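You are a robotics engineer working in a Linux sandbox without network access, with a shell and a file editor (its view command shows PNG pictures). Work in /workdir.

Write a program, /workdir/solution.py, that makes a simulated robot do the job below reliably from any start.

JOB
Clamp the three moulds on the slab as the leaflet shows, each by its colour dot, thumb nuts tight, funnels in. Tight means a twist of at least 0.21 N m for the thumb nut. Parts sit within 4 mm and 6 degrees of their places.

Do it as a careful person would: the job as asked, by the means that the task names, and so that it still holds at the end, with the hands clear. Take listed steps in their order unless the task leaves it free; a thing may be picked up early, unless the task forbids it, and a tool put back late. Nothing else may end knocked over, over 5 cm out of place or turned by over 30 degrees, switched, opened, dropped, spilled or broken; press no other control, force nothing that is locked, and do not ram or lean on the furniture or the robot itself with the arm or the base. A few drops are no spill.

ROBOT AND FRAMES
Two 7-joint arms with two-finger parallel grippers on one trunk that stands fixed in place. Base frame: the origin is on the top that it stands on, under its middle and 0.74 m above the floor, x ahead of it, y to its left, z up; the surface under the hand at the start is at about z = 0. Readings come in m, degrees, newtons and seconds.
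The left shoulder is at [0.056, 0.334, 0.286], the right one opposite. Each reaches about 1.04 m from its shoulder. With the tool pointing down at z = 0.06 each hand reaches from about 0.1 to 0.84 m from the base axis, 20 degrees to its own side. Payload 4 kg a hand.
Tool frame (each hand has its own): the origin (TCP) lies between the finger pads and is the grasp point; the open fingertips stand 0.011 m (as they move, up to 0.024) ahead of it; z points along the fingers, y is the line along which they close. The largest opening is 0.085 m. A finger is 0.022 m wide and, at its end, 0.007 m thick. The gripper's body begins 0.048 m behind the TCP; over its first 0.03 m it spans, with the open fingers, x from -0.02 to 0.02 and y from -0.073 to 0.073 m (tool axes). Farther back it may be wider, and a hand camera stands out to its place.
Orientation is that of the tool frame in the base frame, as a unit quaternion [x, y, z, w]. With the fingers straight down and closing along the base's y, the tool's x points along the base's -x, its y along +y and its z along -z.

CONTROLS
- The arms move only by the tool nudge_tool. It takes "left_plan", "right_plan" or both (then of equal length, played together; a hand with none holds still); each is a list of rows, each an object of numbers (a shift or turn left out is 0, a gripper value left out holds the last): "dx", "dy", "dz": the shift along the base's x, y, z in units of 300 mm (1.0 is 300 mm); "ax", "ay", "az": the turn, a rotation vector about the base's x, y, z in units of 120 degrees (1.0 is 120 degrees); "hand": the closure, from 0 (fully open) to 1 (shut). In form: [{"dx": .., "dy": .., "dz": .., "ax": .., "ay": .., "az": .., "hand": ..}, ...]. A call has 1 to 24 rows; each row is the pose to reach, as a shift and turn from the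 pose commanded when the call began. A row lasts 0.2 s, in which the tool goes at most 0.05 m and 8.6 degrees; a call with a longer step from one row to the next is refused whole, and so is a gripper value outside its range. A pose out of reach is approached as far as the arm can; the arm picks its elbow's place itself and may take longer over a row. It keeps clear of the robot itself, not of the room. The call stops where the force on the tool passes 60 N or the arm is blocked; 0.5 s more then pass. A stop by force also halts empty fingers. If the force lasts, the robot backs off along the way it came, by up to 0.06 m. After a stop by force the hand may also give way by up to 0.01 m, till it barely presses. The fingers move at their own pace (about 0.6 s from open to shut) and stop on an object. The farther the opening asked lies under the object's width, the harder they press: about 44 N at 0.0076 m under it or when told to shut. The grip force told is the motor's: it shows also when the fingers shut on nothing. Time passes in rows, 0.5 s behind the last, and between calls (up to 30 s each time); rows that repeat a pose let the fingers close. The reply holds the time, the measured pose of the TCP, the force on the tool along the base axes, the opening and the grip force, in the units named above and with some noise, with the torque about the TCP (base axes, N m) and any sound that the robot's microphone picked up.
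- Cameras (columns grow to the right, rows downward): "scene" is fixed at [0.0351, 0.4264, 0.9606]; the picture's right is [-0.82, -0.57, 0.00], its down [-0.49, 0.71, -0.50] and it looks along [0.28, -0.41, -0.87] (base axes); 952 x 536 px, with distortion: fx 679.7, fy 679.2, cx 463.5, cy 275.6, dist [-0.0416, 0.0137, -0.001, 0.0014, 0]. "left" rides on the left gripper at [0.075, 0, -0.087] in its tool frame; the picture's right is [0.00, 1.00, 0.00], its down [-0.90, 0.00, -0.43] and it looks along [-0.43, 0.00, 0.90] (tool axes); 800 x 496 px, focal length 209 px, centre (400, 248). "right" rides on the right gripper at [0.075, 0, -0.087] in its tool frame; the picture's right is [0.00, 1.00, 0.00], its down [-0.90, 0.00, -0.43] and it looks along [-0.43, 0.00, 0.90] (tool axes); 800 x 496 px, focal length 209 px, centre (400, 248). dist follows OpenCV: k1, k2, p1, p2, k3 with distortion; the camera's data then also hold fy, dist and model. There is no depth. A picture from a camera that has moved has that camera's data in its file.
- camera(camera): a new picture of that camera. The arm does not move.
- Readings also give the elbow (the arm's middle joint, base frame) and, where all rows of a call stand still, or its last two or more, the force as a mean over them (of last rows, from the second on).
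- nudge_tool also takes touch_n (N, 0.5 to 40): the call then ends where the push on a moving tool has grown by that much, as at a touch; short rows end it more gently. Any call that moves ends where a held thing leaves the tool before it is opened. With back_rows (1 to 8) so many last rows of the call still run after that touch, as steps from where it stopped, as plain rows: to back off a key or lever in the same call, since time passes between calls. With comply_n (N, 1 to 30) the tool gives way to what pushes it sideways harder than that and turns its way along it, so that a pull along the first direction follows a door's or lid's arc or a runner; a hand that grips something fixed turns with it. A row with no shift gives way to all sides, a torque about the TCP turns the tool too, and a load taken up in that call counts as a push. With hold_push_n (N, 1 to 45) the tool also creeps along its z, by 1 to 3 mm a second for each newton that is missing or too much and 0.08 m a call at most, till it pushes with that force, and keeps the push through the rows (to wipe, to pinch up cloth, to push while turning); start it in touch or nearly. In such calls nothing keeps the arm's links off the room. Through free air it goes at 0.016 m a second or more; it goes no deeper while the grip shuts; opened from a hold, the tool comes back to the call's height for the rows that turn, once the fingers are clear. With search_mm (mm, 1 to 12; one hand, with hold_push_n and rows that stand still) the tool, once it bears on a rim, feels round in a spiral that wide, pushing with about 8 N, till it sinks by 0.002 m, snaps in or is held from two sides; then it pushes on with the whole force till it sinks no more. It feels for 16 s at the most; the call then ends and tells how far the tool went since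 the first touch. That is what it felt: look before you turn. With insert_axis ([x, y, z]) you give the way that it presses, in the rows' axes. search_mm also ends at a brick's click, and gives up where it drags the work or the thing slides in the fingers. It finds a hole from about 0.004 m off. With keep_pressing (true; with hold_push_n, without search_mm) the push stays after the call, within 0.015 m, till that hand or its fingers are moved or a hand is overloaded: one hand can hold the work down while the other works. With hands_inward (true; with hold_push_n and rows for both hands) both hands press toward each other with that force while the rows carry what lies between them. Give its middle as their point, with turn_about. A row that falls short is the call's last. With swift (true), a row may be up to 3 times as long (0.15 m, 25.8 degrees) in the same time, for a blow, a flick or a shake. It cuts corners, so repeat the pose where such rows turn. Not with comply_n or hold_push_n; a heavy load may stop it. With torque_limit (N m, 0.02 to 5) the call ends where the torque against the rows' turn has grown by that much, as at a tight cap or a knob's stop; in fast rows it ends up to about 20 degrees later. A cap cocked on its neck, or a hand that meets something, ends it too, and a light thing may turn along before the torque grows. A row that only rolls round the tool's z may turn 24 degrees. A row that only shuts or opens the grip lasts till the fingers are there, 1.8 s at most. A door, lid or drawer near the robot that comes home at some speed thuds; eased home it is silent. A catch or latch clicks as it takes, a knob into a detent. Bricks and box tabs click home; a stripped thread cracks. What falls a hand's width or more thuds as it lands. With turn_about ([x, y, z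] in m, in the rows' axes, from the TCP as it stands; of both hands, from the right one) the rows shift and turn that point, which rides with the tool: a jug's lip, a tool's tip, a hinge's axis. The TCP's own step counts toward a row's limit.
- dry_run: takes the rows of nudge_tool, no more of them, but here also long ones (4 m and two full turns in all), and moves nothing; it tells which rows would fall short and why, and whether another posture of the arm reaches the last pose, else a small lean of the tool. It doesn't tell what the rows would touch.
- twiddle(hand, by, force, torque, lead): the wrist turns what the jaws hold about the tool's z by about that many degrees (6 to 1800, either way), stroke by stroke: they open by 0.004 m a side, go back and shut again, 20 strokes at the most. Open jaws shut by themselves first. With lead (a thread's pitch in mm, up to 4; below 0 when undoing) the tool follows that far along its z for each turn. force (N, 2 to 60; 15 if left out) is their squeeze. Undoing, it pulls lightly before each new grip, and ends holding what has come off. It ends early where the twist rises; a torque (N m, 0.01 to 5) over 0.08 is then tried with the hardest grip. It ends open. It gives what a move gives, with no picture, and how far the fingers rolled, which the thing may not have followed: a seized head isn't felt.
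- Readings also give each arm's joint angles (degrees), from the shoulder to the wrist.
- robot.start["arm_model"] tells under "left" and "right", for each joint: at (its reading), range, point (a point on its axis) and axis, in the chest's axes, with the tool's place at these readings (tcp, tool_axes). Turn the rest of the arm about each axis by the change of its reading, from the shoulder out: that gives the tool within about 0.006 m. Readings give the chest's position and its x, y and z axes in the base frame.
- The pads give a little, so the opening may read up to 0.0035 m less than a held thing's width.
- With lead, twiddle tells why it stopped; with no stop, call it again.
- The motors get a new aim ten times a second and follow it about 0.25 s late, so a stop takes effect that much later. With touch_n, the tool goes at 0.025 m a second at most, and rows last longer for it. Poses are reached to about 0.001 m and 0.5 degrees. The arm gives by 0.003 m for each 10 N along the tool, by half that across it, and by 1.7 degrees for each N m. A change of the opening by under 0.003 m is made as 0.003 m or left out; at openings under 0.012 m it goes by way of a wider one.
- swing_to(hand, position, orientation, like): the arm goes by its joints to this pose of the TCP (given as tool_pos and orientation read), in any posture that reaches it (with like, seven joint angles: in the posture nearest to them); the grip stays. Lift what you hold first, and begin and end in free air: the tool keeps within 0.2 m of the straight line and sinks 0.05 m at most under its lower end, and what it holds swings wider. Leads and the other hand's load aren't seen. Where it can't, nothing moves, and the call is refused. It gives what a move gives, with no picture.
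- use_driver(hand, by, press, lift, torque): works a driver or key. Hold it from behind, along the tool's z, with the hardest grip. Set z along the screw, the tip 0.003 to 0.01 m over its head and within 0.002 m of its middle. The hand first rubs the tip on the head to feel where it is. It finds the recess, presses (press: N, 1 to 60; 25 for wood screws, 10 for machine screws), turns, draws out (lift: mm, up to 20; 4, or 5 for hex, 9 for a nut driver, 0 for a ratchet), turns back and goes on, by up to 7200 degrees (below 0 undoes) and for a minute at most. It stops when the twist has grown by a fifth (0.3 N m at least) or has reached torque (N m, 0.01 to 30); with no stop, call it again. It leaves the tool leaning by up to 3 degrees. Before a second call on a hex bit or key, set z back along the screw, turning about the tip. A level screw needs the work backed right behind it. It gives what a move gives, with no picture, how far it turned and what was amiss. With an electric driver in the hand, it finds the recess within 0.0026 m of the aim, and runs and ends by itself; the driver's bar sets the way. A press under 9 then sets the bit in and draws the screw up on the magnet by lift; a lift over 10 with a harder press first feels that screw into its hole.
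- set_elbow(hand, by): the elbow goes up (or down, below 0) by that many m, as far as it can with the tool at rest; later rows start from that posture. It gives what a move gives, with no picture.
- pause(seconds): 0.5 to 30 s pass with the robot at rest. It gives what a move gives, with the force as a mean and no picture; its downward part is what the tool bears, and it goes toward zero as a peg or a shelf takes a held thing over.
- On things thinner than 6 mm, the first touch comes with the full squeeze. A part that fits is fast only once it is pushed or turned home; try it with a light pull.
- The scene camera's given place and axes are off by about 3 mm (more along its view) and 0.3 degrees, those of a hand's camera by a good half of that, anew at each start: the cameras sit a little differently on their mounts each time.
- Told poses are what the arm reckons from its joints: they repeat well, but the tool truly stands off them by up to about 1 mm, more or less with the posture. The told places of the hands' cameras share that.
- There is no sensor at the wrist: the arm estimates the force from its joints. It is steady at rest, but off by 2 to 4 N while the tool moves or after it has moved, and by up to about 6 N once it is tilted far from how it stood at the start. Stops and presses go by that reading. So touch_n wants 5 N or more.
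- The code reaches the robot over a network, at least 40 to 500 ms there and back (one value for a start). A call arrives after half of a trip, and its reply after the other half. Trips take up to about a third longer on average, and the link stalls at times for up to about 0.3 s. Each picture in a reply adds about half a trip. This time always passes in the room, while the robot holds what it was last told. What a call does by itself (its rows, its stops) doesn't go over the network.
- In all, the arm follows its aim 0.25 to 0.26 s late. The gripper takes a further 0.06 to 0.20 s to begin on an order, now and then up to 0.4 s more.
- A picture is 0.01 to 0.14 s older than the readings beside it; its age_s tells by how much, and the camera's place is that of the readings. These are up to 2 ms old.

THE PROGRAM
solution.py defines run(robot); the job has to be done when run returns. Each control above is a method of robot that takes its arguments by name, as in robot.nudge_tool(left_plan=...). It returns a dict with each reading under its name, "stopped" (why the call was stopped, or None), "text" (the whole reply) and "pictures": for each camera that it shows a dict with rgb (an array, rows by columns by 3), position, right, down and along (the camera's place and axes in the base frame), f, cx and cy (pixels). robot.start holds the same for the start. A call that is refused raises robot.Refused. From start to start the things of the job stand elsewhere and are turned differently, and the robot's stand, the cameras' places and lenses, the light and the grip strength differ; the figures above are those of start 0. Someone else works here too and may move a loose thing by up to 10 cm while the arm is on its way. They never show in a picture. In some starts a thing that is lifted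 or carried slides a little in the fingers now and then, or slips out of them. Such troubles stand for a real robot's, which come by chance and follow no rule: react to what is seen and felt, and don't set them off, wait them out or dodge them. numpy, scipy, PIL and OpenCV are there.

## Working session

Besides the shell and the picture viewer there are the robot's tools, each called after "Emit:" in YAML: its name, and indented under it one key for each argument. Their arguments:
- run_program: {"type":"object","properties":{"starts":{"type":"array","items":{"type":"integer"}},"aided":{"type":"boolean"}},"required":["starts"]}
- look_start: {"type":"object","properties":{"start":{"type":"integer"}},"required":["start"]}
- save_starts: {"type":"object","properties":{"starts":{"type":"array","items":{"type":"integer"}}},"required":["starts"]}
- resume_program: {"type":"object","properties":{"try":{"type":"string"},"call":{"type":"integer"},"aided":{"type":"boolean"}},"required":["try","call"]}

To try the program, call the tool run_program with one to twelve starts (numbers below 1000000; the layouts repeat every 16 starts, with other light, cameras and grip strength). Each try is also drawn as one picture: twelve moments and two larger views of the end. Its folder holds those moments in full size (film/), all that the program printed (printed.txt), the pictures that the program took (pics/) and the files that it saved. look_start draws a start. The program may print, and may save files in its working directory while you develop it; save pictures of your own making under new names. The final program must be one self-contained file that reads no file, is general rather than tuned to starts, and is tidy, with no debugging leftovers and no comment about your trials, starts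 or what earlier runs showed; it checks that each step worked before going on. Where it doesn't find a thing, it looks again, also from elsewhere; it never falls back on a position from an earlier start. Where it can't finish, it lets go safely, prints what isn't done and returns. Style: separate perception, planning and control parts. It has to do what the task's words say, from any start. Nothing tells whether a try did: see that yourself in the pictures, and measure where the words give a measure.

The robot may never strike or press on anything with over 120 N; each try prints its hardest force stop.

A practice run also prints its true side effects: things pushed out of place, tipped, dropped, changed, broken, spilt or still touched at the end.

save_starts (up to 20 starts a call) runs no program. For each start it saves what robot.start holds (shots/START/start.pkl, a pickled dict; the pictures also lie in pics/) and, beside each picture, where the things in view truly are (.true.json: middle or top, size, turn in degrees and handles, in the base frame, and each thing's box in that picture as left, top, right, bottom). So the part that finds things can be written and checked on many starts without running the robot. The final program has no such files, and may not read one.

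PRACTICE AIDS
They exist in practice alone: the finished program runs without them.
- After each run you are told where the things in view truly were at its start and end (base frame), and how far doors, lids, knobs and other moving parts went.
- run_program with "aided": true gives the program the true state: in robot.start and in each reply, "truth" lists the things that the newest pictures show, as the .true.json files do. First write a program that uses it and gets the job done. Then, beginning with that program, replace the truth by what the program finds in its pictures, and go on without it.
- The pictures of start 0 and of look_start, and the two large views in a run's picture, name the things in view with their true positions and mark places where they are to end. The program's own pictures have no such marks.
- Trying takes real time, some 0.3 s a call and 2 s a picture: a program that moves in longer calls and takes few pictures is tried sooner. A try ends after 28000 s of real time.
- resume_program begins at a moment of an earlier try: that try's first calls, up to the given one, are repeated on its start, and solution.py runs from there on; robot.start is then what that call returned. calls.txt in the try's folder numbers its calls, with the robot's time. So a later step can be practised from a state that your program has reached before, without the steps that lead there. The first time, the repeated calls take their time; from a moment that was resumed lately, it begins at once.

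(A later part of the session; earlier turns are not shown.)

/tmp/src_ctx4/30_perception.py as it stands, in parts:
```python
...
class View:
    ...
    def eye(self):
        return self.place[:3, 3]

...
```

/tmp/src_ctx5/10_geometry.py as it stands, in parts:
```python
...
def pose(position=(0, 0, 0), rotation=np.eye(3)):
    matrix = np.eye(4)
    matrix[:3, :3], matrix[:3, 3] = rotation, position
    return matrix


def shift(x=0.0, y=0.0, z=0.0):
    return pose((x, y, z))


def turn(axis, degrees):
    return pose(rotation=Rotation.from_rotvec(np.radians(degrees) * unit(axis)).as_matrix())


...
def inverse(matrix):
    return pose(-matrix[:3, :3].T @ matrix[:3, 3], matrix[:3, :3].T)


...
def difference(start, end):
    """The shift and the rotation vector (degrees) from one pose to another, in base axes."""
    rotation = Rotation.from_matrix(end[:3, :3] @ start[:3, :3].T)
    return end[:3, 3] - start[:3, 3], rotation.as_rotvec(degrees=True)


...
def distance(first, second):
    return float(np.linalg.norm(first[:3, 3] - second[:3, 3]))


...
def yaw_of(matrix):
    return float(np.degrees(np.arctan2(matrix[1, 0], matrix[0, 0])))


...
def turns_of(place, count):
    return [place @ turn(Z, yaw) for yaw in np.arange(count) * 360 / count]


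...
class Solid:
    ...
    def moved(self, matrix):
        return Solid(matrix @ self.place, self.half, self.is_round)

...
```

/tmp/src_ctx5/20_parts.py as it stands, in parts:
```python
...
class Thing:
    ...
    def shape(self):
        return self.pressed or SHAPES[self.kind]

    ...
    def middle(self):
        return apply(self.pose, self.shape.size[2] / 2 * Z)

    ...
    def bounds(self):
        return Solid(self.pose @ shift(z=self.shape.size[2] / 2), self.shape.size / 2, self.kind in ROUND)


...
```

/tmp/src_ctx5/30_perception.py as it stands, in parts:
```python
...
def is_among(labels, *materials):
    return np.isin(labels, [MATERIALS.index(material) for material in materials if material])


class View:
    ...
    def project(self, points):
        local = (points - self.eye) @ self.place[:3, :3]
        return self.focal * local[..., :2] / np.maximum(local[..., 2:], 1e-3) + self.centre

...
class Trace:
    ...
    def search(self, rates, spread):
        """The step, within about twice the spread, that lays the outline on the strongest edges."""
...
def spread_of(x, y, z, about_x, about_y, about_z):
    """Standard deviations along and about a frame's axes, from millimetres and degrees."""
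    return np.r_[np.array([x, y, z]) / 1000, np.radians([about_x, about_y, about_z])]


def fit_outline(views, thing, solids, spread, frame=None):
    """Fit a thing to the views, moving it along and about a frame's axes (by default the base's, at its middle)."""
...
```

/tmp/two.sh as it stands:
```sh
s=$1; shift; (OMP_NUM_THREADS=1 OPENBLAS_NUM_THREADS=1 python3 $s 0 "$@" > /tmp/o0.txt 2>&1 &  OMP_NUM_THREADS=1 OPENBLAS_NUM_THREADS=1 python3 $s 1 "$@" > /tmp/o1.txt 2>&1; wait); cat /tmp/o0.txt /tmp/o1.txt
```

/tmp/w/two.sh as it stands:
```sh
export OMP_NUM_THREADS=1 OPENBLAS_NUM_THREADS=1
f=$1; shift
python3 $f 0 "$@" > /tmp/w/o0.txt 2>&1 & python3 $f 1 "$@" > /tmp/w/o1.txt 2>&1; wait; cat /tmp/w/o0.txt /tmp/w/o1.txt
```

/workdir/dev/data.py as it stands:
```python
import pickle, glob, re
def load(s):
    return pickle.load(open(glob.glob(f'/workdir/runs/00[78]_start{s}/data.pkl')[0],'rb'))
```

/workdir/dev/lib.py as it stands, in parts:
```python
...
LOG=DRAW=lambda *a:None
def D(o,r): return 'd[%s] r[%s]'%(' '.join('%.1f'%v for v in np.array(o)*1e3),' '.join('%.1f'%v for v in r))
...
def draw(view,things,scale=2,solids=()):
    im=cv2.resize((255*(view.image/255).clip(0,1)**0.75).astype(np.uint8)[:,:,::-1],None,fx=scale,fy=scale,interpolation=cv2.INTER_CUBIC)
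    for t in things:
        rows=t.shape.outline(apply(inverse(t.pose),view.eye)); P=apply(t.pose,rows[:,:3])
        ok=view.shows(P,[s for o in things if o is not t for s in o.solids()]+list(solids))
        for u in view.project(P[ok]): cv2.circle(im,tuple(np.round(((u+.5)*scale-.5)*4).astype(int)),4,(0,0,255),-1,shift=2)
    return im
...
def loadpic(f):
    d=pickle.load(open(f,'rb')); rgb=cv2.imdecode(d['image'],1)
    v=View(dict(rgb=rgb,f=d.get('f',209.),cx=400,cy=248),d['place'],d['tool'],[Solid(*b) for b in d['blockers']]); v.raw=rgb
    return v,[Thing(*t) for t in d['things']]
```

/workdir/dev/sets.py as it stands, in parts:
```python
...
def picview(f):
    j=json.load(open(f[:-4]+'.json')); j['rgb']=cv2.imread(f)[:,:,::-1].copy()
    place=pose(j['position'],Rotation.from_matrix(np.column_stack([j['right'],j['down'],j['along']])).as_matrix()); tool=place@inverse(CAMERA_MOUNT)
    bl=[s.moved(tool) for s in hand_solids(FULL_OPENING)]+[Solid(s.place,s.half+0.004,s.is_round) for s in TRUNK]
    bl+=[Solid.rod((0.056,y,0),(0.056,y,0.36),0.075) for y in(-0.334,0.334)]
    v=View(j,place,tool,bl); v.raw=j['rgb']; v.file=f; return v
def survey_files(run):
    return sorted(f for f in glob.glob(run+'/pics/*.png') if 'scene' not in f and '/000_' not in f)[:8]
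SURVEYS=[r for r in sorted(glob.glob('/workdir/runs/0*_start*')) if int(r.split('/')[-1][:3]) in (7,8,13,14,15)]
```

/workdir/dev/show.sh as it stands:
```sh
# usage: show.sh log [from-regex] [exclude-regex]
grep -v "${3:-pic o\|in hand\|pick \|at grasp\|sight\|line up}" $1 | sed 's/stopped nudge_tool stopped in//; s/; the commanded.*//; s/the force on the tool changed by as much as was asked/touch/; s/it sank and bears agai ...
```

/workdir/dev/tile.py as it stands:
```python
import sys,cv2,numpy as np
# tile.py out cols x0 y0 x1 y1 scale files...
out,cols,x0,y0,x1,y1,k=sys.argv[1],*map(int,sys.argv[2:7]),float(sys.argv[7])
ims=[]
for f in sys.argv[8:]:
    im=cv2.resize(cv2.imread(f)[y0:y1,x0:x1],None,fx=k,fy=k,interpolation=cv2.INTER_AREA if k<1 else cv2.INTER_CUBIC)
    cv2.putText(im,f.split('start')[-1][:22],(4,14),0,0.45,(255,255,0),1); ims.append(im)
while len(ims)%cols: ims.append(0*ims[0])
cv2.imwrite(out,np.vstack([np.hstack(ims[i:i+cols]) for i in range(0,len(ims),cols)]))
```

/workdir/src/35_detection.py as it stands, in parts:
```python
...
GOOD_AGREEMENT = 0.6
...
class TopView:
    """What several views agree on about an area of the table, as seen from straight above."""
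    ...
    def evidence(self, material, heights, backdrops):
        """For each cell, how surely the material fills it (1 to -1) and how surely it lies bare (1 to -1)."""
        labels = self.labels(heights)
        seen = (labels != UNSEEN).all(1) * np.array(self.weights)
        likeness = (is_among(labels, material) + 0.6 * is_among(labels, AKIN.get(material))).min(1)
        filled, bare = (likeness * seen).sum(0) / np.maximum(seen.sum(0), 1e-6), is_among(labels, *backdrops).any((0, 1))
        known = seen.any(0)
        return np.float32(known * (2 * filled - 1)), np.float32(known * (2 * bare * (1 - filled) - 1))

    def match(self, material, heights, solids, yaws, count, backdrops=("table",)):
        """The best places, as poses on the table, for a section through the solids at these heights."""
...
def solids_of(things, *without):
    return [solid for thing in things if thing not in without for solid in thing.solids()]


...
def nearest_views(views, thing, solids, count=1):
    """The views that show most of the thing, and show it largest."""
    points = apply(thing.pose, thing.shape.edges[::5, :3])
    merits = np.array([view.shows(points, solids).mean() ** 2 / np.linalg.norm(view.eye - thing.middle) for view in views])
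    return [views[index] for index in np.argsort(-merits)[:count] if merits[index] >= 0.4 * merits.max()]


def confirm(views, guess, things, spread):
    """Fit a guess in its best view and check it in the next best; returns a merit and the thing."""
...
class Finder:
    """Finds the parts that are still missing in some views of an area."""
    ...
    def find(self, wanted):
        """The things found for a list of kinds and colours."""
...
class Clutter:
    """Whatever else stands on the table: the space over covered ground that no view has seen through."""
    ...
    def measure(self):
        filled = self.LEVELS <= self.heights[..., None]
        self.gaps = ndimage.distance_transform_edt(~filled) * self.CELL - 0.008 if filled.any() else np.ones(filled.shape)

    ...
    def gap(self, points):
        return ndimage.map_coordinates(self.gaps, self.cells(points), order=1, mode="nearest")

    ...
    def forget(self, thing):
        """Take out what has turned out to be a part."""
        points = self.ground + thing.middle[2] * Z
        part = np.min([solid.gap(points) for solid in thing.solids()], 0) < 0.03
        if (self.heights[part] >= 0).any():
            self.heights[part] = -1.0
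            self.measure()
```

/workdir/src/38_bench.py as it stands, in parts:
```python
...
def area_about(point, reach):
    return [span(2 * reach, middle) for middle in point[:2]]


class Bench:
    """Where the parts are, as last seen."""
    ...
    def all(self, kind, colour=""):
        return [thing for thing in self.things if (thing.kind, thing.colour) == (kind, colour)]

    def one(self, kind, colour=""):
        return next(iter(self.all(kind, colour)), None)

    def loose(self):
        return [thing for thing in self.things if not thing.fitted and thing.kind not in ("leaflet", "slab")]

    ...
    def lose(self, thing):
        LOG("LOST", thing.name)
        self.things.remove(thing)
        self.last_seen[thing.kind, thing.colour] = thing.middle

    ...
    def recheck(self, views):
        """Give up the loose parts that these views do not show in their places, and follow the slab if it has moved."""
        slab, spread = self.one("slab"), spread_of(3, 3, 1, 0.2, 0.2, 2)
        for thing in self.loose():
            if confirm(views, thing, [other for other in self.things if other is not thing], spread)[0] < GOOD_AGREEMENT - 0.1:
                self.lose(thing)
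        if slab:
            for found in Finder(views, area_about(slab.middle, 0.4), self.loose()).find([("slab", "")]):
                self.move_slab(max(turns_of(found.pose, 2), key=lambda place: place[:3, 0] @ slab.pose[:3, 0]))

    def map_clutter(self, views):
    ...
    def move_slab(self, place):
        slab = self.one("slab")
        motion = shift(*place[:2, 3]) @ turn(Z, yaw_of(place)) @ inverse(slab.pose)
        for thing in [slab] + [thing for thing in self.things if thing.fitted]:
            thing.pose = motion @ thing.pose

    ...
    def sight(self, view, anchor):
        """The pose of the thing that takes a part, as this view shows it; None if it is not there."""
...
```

```bash
cd /workdir; python3 - <<'E'
import glob,re,collections
W=collections.defaultdict(list)
for f in sorted(glob.glob('runs/01[34]*/log.txt')):
    k=None
    for l in open(f):
        m=re.search(r'=== transfer (?:\w+ )?(frame|bar|block|cover|nut|funnel) ',l)
        if m: k=m.group(1)
        m=re.search(r'gripped (\S+) (\S+)',l)
        if m: W[k,round(float(m.group(2))*1e3,1)].append(round(float(m.group(1))*1e3,1))
for k,v in W.items(): print(k,sorted(collections.Counter(v).items()))
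E
cat > /tmp/w/s1.py <<'E'
exec(open('/workdir/dev/lib.py').read())
k=int(sys.argv[1]); sel=sys.argv[2:]
for r in [r for r in sorted(glob.glob('/workdir/runs/01[3-9]_start*')) if not sel or any(a in r for a in sel)][k::2]:
    out=[]
    for f in sorted(glob.glob(r+'/o*_aim.jpg')):
        v,things=loadpic(f[:-8]+'.pkl'); b=Bench(); b.things=things
        held=min(things,key=lambda t:np.linalg.norm(t.middle-v.tool[:3,3]))
        anchor={'frame':b.one('slab'),'bar':b.one('slab'),'nut':b.one('slab'),'block':b.one('frame'),'cover':b.one('block',held.colour),'funnel':b.one('bar')}[held.kind]
        if anchor is None or np.linalg.norm((held.middle-b.one('slab').middle)[:2])>0.14: continue
        rec=[]; LOG=lambda *a:rec.append(a)
        res=b.sight(v,anchor)
        out.append((f[-12:-8],held.kind,res is not None,[(a[1][-5:],a[2],a[3]) for a in rec]))
    print(r[-12:],len(out),[o for o in out if not o[2] or min(float(a[1]) for a in o[3])<0.66],flush=True)
E
bash /tmp/w/two.sh /tmp/w/s1.py
```

```text
(None, 42.1) [(40.3, 6), (40.4, 2), (40.5, 4), (40.8, 2), (40.9, 2)]
(None, 42.2) [(40.3, 3), (40.4, 1), (40.5, 3), (40.8, 1), (40.9, 3)]
(None, 28.5) [(29.5, 2), (29.6, 2), (29.7, 1), (29.9, 2), (30.0, 4), (30.1, 1), (30.7, 1), (30.8, 1), (31.3, 1)]
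(None, 54.0) [(53.9, 3), (54.0, 5)]
(None, 32.2) [(31.8, 1), (31.9, 3), (32.0, 2), (32.1, 1)]
(None, 50.2) [(48.4, 2)]
(None, 36.0) [(35.1, 1), (35.2, 1), (35.3, 1), (35.5, 2), (35.6, 2), (35.9, 1), (36.0, 5)]
('frame', 54.0) [(53.8, 1), (53.9, 1), (54.0, 8), (54.1, 4)]
('block', 42.2) [(40.0, 3), (40.2, 2), (40.3, 15), (40.4, 5), (40.5, 6), (40.6, 1), (40.8, 4)]
('cover', 42.1) [(40.0, 2), (40.2, 3), (40.3, 22), (40.4, 6), (40.5, 6), (40.8, 3)]
('funnel', 36.0) [(35.1, 2), (35.2, 3), (35.3, 1), (35.5, 3), (35.6, 5), (35.7, 2), (35.9, 2), (36.0, 8), (38.3, 1)]
('bar', 32.2) [(31.9, 2), (32.0, 10)]
('nut', 30.0) [(29.2, 1), (29.5, 2), (29.6, 3), (29.9, 1), (30.0, 3), (30.1, 1), (30.4, 4), (30.7, 1), (30.8, 3), (30.9, 2), (31.0, 1), (31.2, 2)]
('cover', 50.1) [(48.1, 2), (48.4, 2)]
('block', 50.2) [(47.9, 1), (48.4, 1)]
013_start177 0 []
013_start181 0 []
013_start183 0 []
013_start190 0 []
014_start192 29 [('o029', 'cover', True, [('slab', '0.94', 104), ('block', '0.00', 0)]), ('o030', 'cover', True, [('slab', '0.94', 104), ('block', '0.00', 0)]), ('o035', 'cover', True, [('slab', '1.00', 95), ('block', '0.00', 0)]), ('o040', 'cover', True, [('slab', '0.97', 100), ('block', '0.00', 0)]), ('o041', 'cover', True, [('slab', '0.94', 101), ('block', '0.00', 0)])]
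014_start194 17 [('o045', 'cover', True, [('slab', '0.96', 83), ('block', '0.00', 0)]), ('o068', 'cover', False, [('slab', '0.15', 96)]), ('o071', 'cover', False, [('slab', '0.37', 63)]), ('o074', 'cover', False, [('slab', '0.25', 64)]), ('o077', 'cover', False, [('slab', '0.13', 93)]), ('o080', 'cover', False, [('slab', '0.14', 109)])]
014_start197 33 [('o024', 'cover', True, [('slab', '0.95', 85), ('block', '0.56', 9)]), ('o029', 'cover', True, [('slab', '1.00', 83), ('block', '0.00', 0)]), ('o034', 'cover', True, [('slab', '0.94', 129), ('block', '0.00', 0)])]
014_start201 17 [('o024', 'cover', True, [('slab', '0.96', 98), ('block', '0.00', 0)]), ('o035', 'cover', True, [('slab', '0.96', 94), ('block', '0.00', 0)])]
014_start203 27 [('o024', 'cover', True, [('slab', '1.00', 95), ('block', '0.00', 0)]), ('o029', 'cover', True, [('slab', '1.00', 80), ('block', '0.00', 0)]), ('o034', 'cover', True, [('slab', '0.98', 133), ('block', '0.00', 0)])]
014_start206 29 [('o037', 'cover', True, [('slab', '0.93', 95), ('block', '0.00', 0)])]
013_start180 0 []
013_start182 0 []
013_start188 0 []
013_start191 0 []
014_start193 29 [('o029', 'cover', True, [('slab', '0.94', 95), ('block', '0.00', 0)]), ('o032', 'cover', True, [('slab', '0.93', 90), ('block', '0.00', 0)]), ('o038', 'cover', True, [('slab', '1.00', 83), ('block', '0.00', 0)]), ('o043', 'cover', True, [('slab', '1.00', 91), ('block', '0.00', 0)]), ('o074', 'nut', False, [('slab', '0.06', 207)]), ('o077', 'nut', False, [('slab', '0.11', 97)])]
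014_start195 22 [('o057', 'cover', True, [('slab', '0.97', 92), ('block', '0.00', 0)])]
014_start199 22 [('o003', 'frame', True, [('slab', '0.00', 0)]), ('o024', 'cover', True, [('slab', '0.97', 111), ('block', '0.00', 0)]), ('o029', 'cover', True, [('slab', '1.00', 86), ('block', '0.00', 0)]), ('o034', 'cover', True, [('slab', '0.95', 93), ('block', '0.00', 0)]), ('o059', 'nut', False, [('slab', '0.04', 202)])]
014_start202 29 [('o034', 'cover', True, [('slab', '0.98', 125), ('block', '0.00', 0)])]
014_start205 18 [('o023', 'cover', True, [('slab', '1.00', 40), ('block', '0.00', 0)]), ('o024', 'cover', True, [('slab', '1.00', 46), ('block', '0.00', 0)]), ('o028', 'cover', True, [('slab', '1.00', 82), ('block', '0.00', 0)]), ('o029', 'cover', True, [('slab', '1.00', 90), ('block', '0.00', 0)]), ('o034', 'cover', True, [('slab', '0.99', 80), ('block', '0.00', 0)])]
014_start207 29 [('o029', 'cover', True, [('slab', '0.98', 89), ('block', '0.00', 0)]), ('o034', 'cover', True, [('slab', '0.99', 91), ('block', '0.00', 0)])]
```

```bash
cd /workdir; bash dev/show.sh runs/014_start194/log.txt "^ [89][0-9][0-9] " "in hand\|pick \|line up" | head -60; python3 dev/tile.py /tmp/w/c.png 2 0 0 1100 800 0.7 runs/014_start194/o066_*.jpg runs/014_start194/o068_aim.jpg runs/014_start194/o071_aim.jpg runs/014_start194/o080_aim.jpg
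```

```text
 813 #418   pic o052
 814 #420 LOST yellow cover
 814 #420   pic o053
 814 #420 TROUBLE the yellow cover is not where it was
 846 #430 guesses [(np.float64(1.58), array([0.422, 0.403, 0.02 ]), 89)]
 861 #436 close look yellow cover 1.69 [0.422 0.403 0.02 ] 89
 861 #436   pic o054
 861 #436   pic o055
 861 #436   pic o056
 861 #436 === transfer yellow cover right 7.9 False lean 44 45
 887 #440   pic o057
 889 #442   pic o058
 899 #449 gripped 0.0484 0.0501 28.0 [-0.3, -5.1, 0.6]
 902 #452 TROUBLE swing_to was refused: it found no way there; nothing moved
 922 #458    row 14 (right): touch
 923 #459 DROPPED yellow cover d[431.8 152.9 31.4] r[-101.0 -101.6 -41.5] 0.0603
 923 #459 LOST yellow cover
 961 #478 LOST funnel
 961 #478 LOST nut
 961 #478 stock: missing [('bar', ''), ('holder', ''), ('cover', 'yellow')] ['pink', 'blue', 'yellow']
 994 #488 guesses [(np.float64(1.8), array([0.43 , 0.167, 0.02 ]), 89), (0.0, array([ 0.299, -0.144,  0.044]), 26)]
1024 #499 close look yellow cover 1.71 [0.43  0.167 0.021] 90
1024 #499   pic o059
1024 #499   pic o060
1024 #499   pic o061
1024 #499 === transfer yellow cover left 11.3 False lean 30 60
1043 #502   pic o062
1044 #504   pic o063
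1056 #514 gripped 0.0481 0.0501 28.4 [0.9, 0.8, 0.4]
1066 #520   pic o064
1073 #524   pic o065
1079 #529 lowered d[0.1 -0.1 -1.5] r[0.0 0.2 -0.4] [-0.4, 0.4, 2.6]
1082 #532 === transfer yellow cover left 3.8 True lean 30 30
1094 #535   pic o066
1095 #537   pic o067
1107 #546 gripped 0.0403 0.0421 28.2 [0.7, 1.8, 0.8]
1118 #552 sight slab 0.16 94 d[-0.9 -0.7 -0.0] r[0.0 0.0 -0.8]
1118 #552   pic o068
1118 #552 TROUBLE the yellow block is not where it was
1137 #558    row 14 (left): touch
1138 #559 DROPPED yellow cover d[473.3 -106.7 29.7] r[150.7 62.4 -41.4] 0.052
1138 #559 LOST yellow cover
1160 #570 LOST funnel
1160 #570 LOST funnel
1160 #570 LOST nut
1160 #570 stock: missing [('bar', ''), ('holder', '')] ['pink', 'blue', 'yellow']
1160 #570 === transfer yellow cover left 3.8 True lean 30 30
1174 #574 LOST nut
1174 #574   pic o069
1176 #576   pic o070
1188 #585 gripped 0.0403 0.0421 28.9 [-0.9, 1.3, -0.8]
1200 #591 sight slab 0.29 62 d[-0.2 -1.4 -0.0] r[-0.0 0.0 -0.2]
1200 #591   pic o071
1200 #591 TROUBLE the yellow block is not where it was
1228 #598    row 15 (left): touch
1229 #599 DROPPED yellow cover d[476.3 -110.9 30.4] r[-0.0 -151.8 0.3] 0.052
1229 #599 LOST yellow cover
1270 #619 LOST bar
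1270 #619 LOST nut
1270 #619 stock: missing [('bar', '')] ['pink', 'blue', 'yellow']
```

View /tmp/w/c.png

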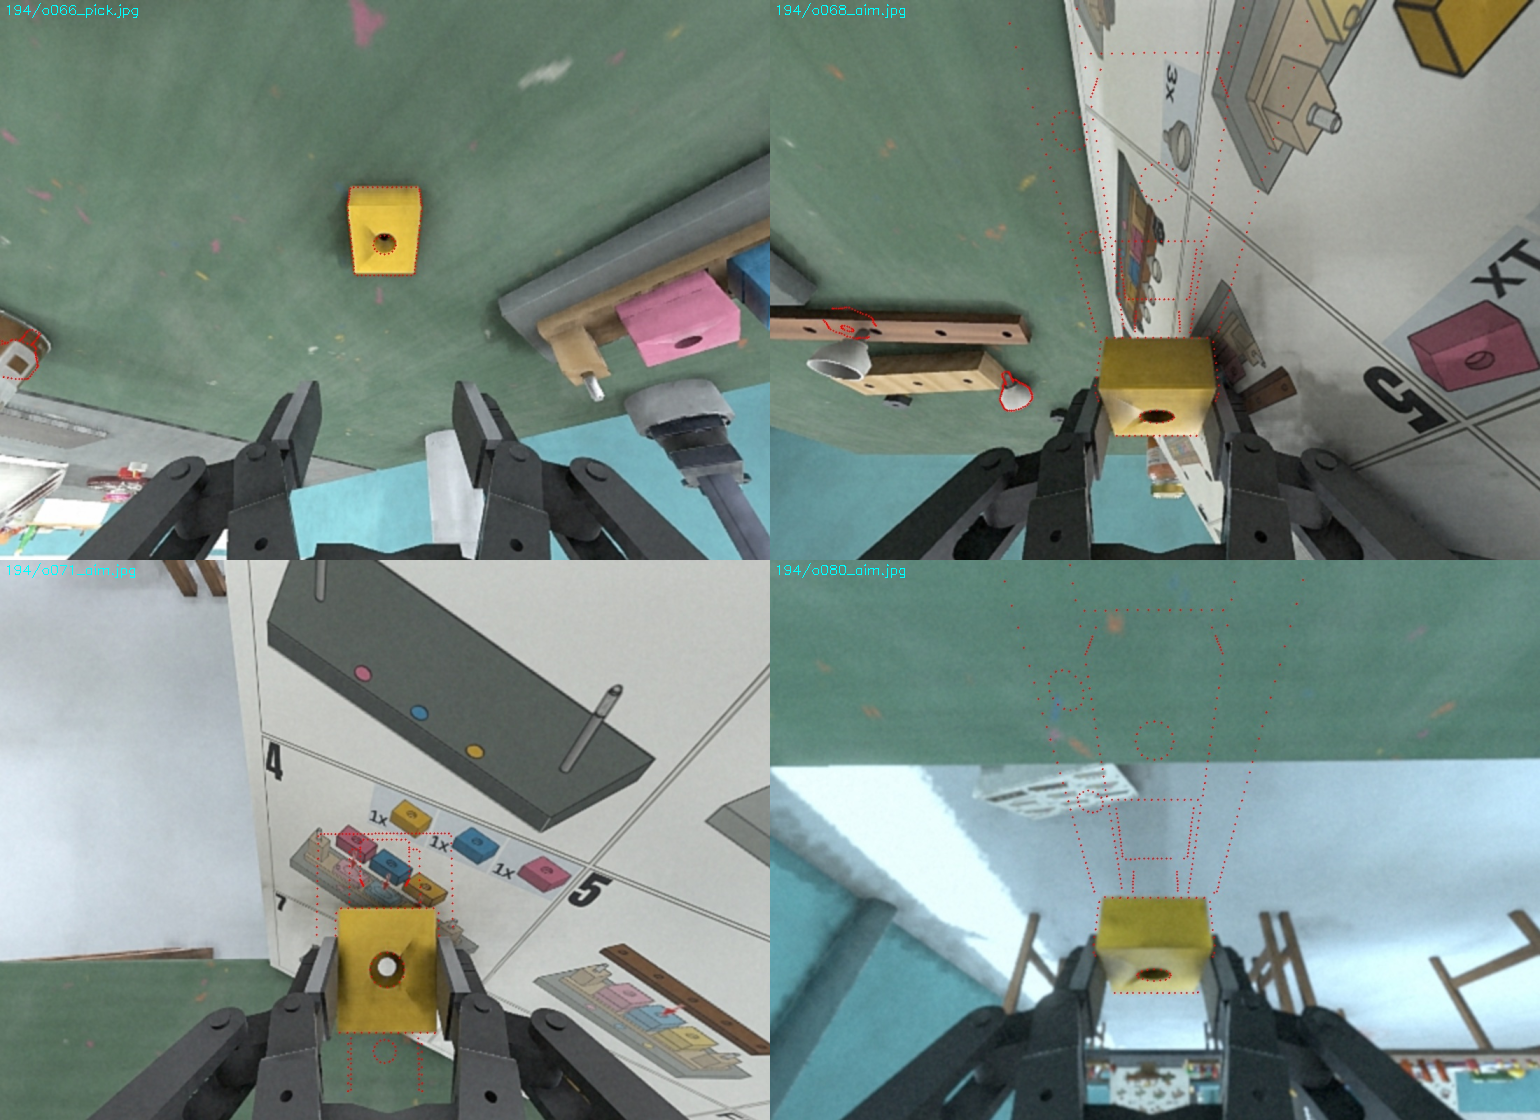

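```bash
cd /workdir; python3 - <<'E'
def sub(f,a,b):
    s=open(f).read(); assert s.count(a)==1,(f,a,s.count(a)); open(f,'w').write(s.replace(a,b))
f='src/35_detection.py'
sub(f,'''        """For each cell, how surely the material fills it (1 to -1) and how surely it lies bare (1 to -1)."""''',
'''        """For each cell, how surely the material (None for any) fills it and how surely it lies bare, from 1 to -1."""''')
sub(f,'''        likeness = (is_among(labels, material) + 0.6 * is_among(labels, AKIN.get(material))).min(1)
        filled, bare = (likeness * seen).sum(0) / np.maximum(seen.sum(0), 1e-6), is_among(labels, *backdrops).any((0, 1))
''','''        bare = is_among(labels, *backdrops)
        likeness = is_among(labels, material) + 0.6 * is_among(labels, AKIN.get(material)) if material else ~bare
        filled, bare = (likeness.min(1) * seen).sum(0) / np.maximum(seen.sum(0), 1e-6), bare.any((0, 1))
''')
sub(f,'''        points = self.ground + thing.middle[2] * Z
        part = np.min([solid.gap(points) for solid in thing.solids()], 0) < 0.03
''','''        part = thing.bounds().gap(self.ground + thing.middle[2] * Z) < 0.03
''')
f='src/38_bench.py'
sub(f,'''        """Give up the loose parts that these views do not show in their places, and follow the slab if it has moved."""
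        slab, spread = self.one("slab"), spread_of(3, 3, 1, 0.2, 0.2, 2)
        for thing in self.loose():
            if confirm(views, thing, [other for other in self.things if other is not thing], spread)[0] < GOOD_AGREEMENT - 0.1:
                self.lose(thing)
        if slab:
            for found in Finder(views, area_about(slab.middle, 0.4), self.loose()).find([("slab", "")]):
                self.move_slab(max(turns_of(found.pose, 2), key=lambda place: place[:3, 0] @ slab.pose[:3, 0]))
''','''        """Follow the slab if it has moved, and give up the loose parts that these views do not show in their places."""
        if slab := self.one("slab"):
            self.follow_slab(views, slab)
        for thing in self.loose():
            others = [other for other in self.things if other is not thing]
            if confirm(views, thing, others, spread_of(3, 3, 1, 0.2, 0.2, 2))[0] < GOOD_AGREEMENT - 0.1:
                self.lose(thing)

    def follow_slab(self, views, slab):
        """Find the slab again, with all that is fitted on it, where it was or not far from there."""
        yaws = yaw_of(slab.pose) + np.arange(-60, 61, 3)
        places = TopView(views, area_about(slab.middle, 0.35)).match(None, (0.003, 0.018), slab.shape.solids, yaws, 4)
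        results = []
        for place in [slab.pose] + [place for place in places if distance(place, slab.pose) < 0.16]:
            others = [replace(thing, pose=place @ inverse(slab.pose) @ thing.pose) if thing.fitted else thing
                      for thing in self.things if thing is not slab]
            results.append((*confirm(views, replace(slab, pose=place), others, spread_of(5, 5, 1, 0.2, 0.2, 2)), others))
        merit, found, others = max(results, key=lambda result: result[0] - distance(result[1].pose, slab.pose))
        LOG("follow slab", [(round(m, 2), D(*difference(slab.pose, t.pose))) for m, t, _ in results])
        if merit > GOOD_AGREEMENT + 0.1:
            solids = solids_of(others)
            self.move_slab(fit_outline(nearest_views(views, found, solids, 3), found, solids, spread_of(3, 3, 0.3, 0.1, 0.1, 1)).pose)
            self.clutter.forget(slab)
''')
E
cat > /tmp/w/f1.py <<'E'
exec(open('/workdir/dev/lib.py').read()); exec(open('/workdir/dev/sets.py').read())
k=int(sys.argv[1]); sel=sys.argv[2:]
for r in [r for r in sorted(glob.glob('/workdir/runs/014_start*')) if not sel or any(a in r for a in sel)][k::2]:
    fs=sorted(f for f in glob.glob(r+'/pics/*.png') if 'scene' not in f and '/000_' not in f)
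    js=[json.load(open(f[:-4]+'.json')) for f in fs]
    high=[abs(j['position'][2]-0.417)<0.004 for j in js]
    groups=[[]]
    for f,h in zip(fs,high):
        if h and len(groups[-1])<10: groups[-1].append(f)
        elif groups[-1]: groups.append([])
    lines=open(r+'/log.txt').read().split('\n'); stocks=[i for i,l in enumerate(lines) if 'stock:' in l]
    if len(groups)<2 or not groups[1]: continue
    print(r[-12:],[len(g) for g in groups],len(stocks))
    g=groups[1]; i=stocks[1]
    pic=[re.search(r'pic (o\d+)',l).group(1) for l in lines[:i] if 'pic o' in l][-1]
    v,things=loadpic(r+'/'+pic+'.pkl'); vs=[picview(f) for f in g]
    things=[t for t in things if t.fitted or t.middle[2]<0.06 or t.kind=='leaflet']
    for mv in (np.eye(4),shift(.06,-.07),shift(-.09,.03),shift(.004,.007)):
        b=Bench(); b.things=[replace(t) for t in things]; b.clutter=Clutter(vs,b.things); sl=b.one('slab'); true=sl.pose.copy()
        b.move_slab(mv@sl.pose@turn(Z,20*np.linalg.norm(mv[:3,3])/.1)); rec=[]; LOG=lambda *a:rec.append(a[1])
        b.follow_slab(vs,sl); print('   ',sum(t.fitted for t in things),D(*difference(true,sl.pose)),[float(x[0]) for x in rec[0]],flush=True)
E
bash /tmp/w/two.sh /tmp/w/f1.py
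```

```text
014_start192 [8, 10, 5] 3
    9 d[1.5 -3.1 0.0] r[0.0 0.0 0.7] [0.94, 0.93]
    9 d[1.5 -3.1 0.0] r[0.0 0.0 0.7] [0.0, 0.93]
    9 d[1.5 -3.1 0.0] r[0.0 0.0 0.7] [0.0, 0.93]
    9 d[1.5 -3.1 0.0] r[0.0 0.0 0.7] [0.91, 0.95]
014_start194 [10, 10, 6, 4, 8, 4, 8, 10, 5, 8, 8, 0] 12
Traceback (most recent call last):
  File "/tmp/w/f1.py", line 15, in <module>
    pic=[re.search(r'pic (o\d+)',l).group(1) for l in lines[:i] if 'pic o' in l][-1]
        ~~~~~~~~~~~~~~~~~~~~~~~~~~~~~~~~~~~~~~~~~~~~~~~~~~~~~~~~~~~~~~~~~~~~~~~~^^^^
IndexError: list index out of range
014_start193 [8, 8, 10, 5] 4
    9 d[-0.4 -35.7 0.0] r[0.0 0.0 -10.7] [0.0, 0.93]
    9 d[-0.4 -35.7 0.0] r[0.0 0.0 -10.7] [0.0, 0.94]
    9 d[-0.4 -35.7 0.0] r[0.0 0.0 -10.7] [0.0, 0.93]
    9 d[-0.4 -35.7 0.0] r[0.0 0.0 -10.7] [0.0, 0.94]
014_start195 [8, 10, 1, 4, 10, 9, 4, 10, 4] 9
    7 d[0.2 -0.9 0.0] r[0.0 0.0 -0.1] [0.94, 0.93]
    7 d[0.2 -0.9 0.0] r[0.0 0.0 -0.1] [0.0, 0.93]
    7 d[0.2 -0.9 0.0] r[0.0 0.0 -0.1] [0.0, 0.93]
    7 d[0.2 -0.9 0.0] r[0.0 0.0 -0.1] [0.92, 0.93]
014_start199 [8, 8, 8, 10, 5, 10, 5, 10, 5, 10, 5, 10, 5, 0] 13
    8 d[-33.0 82.9 0.0] r[0.0 0.0 36.4] [0.0, 0.96]
    8 d[60.0 -70.0 0.0] r[0.0 0.0 18.4] [0.0]
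    8 d[-33.0 82.9 0.0] r[0.0 0.0 36.4] [0.0, 0.96]
    8 d[-33.0 82.9 0.0] r[0.0 0.0 36.4] [0.0, 0.94]
014_start205 [8, 10, 2] 3
    9 d[-0.9 -1.2 0.0] r[0.0 0.0 -0.0] [0.95, 0.95]
    9 d[-1.0 1.3 0.0] r[0.0 0.0 0.1] [0.0, 0.95, 0.0]
    9 d[-0.9 -1.2 0.0] r[0.0 0.0 -0.0] [0.0, 0.96]
    9 d[-0.9 -1.2 0.0] r[0.0 0.0 -0.0] [0.99, 0.95]
```

```bash
cd /workdir; cat > /tmp/w/n1.py <<'E'
exec(open('/workdir/dev/lib.py').read())
ims=[]
for r in sorted(glob.glob('/workdir/runs/01[4-9]_start*')):
    L=open(r+'/log.txt').read().split('\n')
    for i,l in enumerate(L):
        if 'after: nut' in l:
            pic=L[i+1].split()[-1]; v,things=loadpic(r+'/'+pic+'.pkl'); b=Bench(); b.things=things
            nut=min([t for t in b.all('nut') if t.fitted],key=lambda t:np.linalg.norm(t.middle-v.tool[:3,3])); res=[]
            for spin in(0,20,40):
                fit=b.measure(v,nut,nut.pose@turn(Z,spin),spread_of(1.5,1.5,2.5,3,3,8)); res.append(fit)
            hi=max((b.measure(v,nut,shift(z=.0076)@nut.pose@turn(Z,spin),spread_of(1.5,1.5,.3,3,3,8)) for spin in (0,20,40)),key=lambda f:f.agreement)
            best=max(res,key=lambda f:f.agreement)
            print(r[-3:],pic,l.split('after: nut')[1][:10],['%.2f'%f.agreement for f in res],best.points,D(*difference(nut.pose,best.pose)),'hi %.2f'%hi.agreement)
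            u=((v.project(nut.middle[None])[0]+.5)*4).astype(int); im=draw(v,[replace(nut,pose=best.pose)],4); ims.append(im[u[1]-110:u[1]+110,u[0]-110:u[0]+110])
ims+=[ims[0]*0]*(-len(ims)%6)
cv2.imwrite('/tmp/w/c.png',np.vstack([np.hstack(ims[i:i+6]) for i in range(0,len(ims),6)]))
E
python3 /tmp/w/n1.py
```

```text
192 o073  0.52 64 d ['0.50', '0.86', '0.84'] 64 d[-0.0 0.8 -1.1] r[0.2 0.4 29.1] hi 0.70
193 o061  0.77 64 d ['0.48', '0.91', '0.94'] 64 d[-0.4 -0.2 -0.9] r[-0.2 -0.5 33.4] hi 0.75
197 o052  1.00 64 d ['0.98', '1.00', '1.00'] 64 d[-0.6 -0.1 -1.0] r[-0.3 0.1 34.3] hi 0.72
197 o063  0.53 64 d ['0.53', '0.98', '0.98'] 64 d[0.2 -0.3 -1.7] r[-0.3 -0.3 30.3] hi 0.69
202 o068  0.50 64 d ['0.59', '0.98', '0.98'] 64 d[-0.4 0.2 -1.0] r[0.5 0.9 29.6] hi 0.64
202 o073  0.98 64 d ['0.69', '1.00', '1.00'] 64 d[0.1 -0.3 -1.2] r[-0.2 -0.1 36.0] hi 0.78
203 o049  0.64 64 d ['0.61', '0.95', '0.94'] 64 d[0.1 0.6 -0.2] r[0.7 -0.2 30.4] hi 0.75
203 o055  0.95 64 d ['0.94', '0.95', '0.98'] 64 d[0.3 -1.8 -2.0] r[1.9 1.1 27.2] hi 0.67
205 o045  0.97 64 d ['0.55', '0.98', '1.00'] 64 d[-0.3 0.8 -1.1] r[-0.0 -0.1 37.4] hi 0.73
206 o054  0.83 64 d ['0.58', '0.94', '0.97'] 64 d[-0.1 0.5 -1.7] r[-0.2 1.7 36.8] hi 0.77
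206 o059  0.72 64 d ['0.67', '0.94', '0.95'] 64 d[0.0 -0.5 -1.1] r[1.0 0.4 25.9] hi 0.73
207 o054  0.92 64 d ['0.91', '0.92', '0.92'] 64 d[0.1 0.6 -1.4] r[0.8 -0.9 37.9] hi 0.69
207 o066  0.72 64 d ['0.67', '0.94', '0.91'] 64 d[-0.2 0.3 -1.0] r[-0.5 -0.0 22.4] hi 0.67
```

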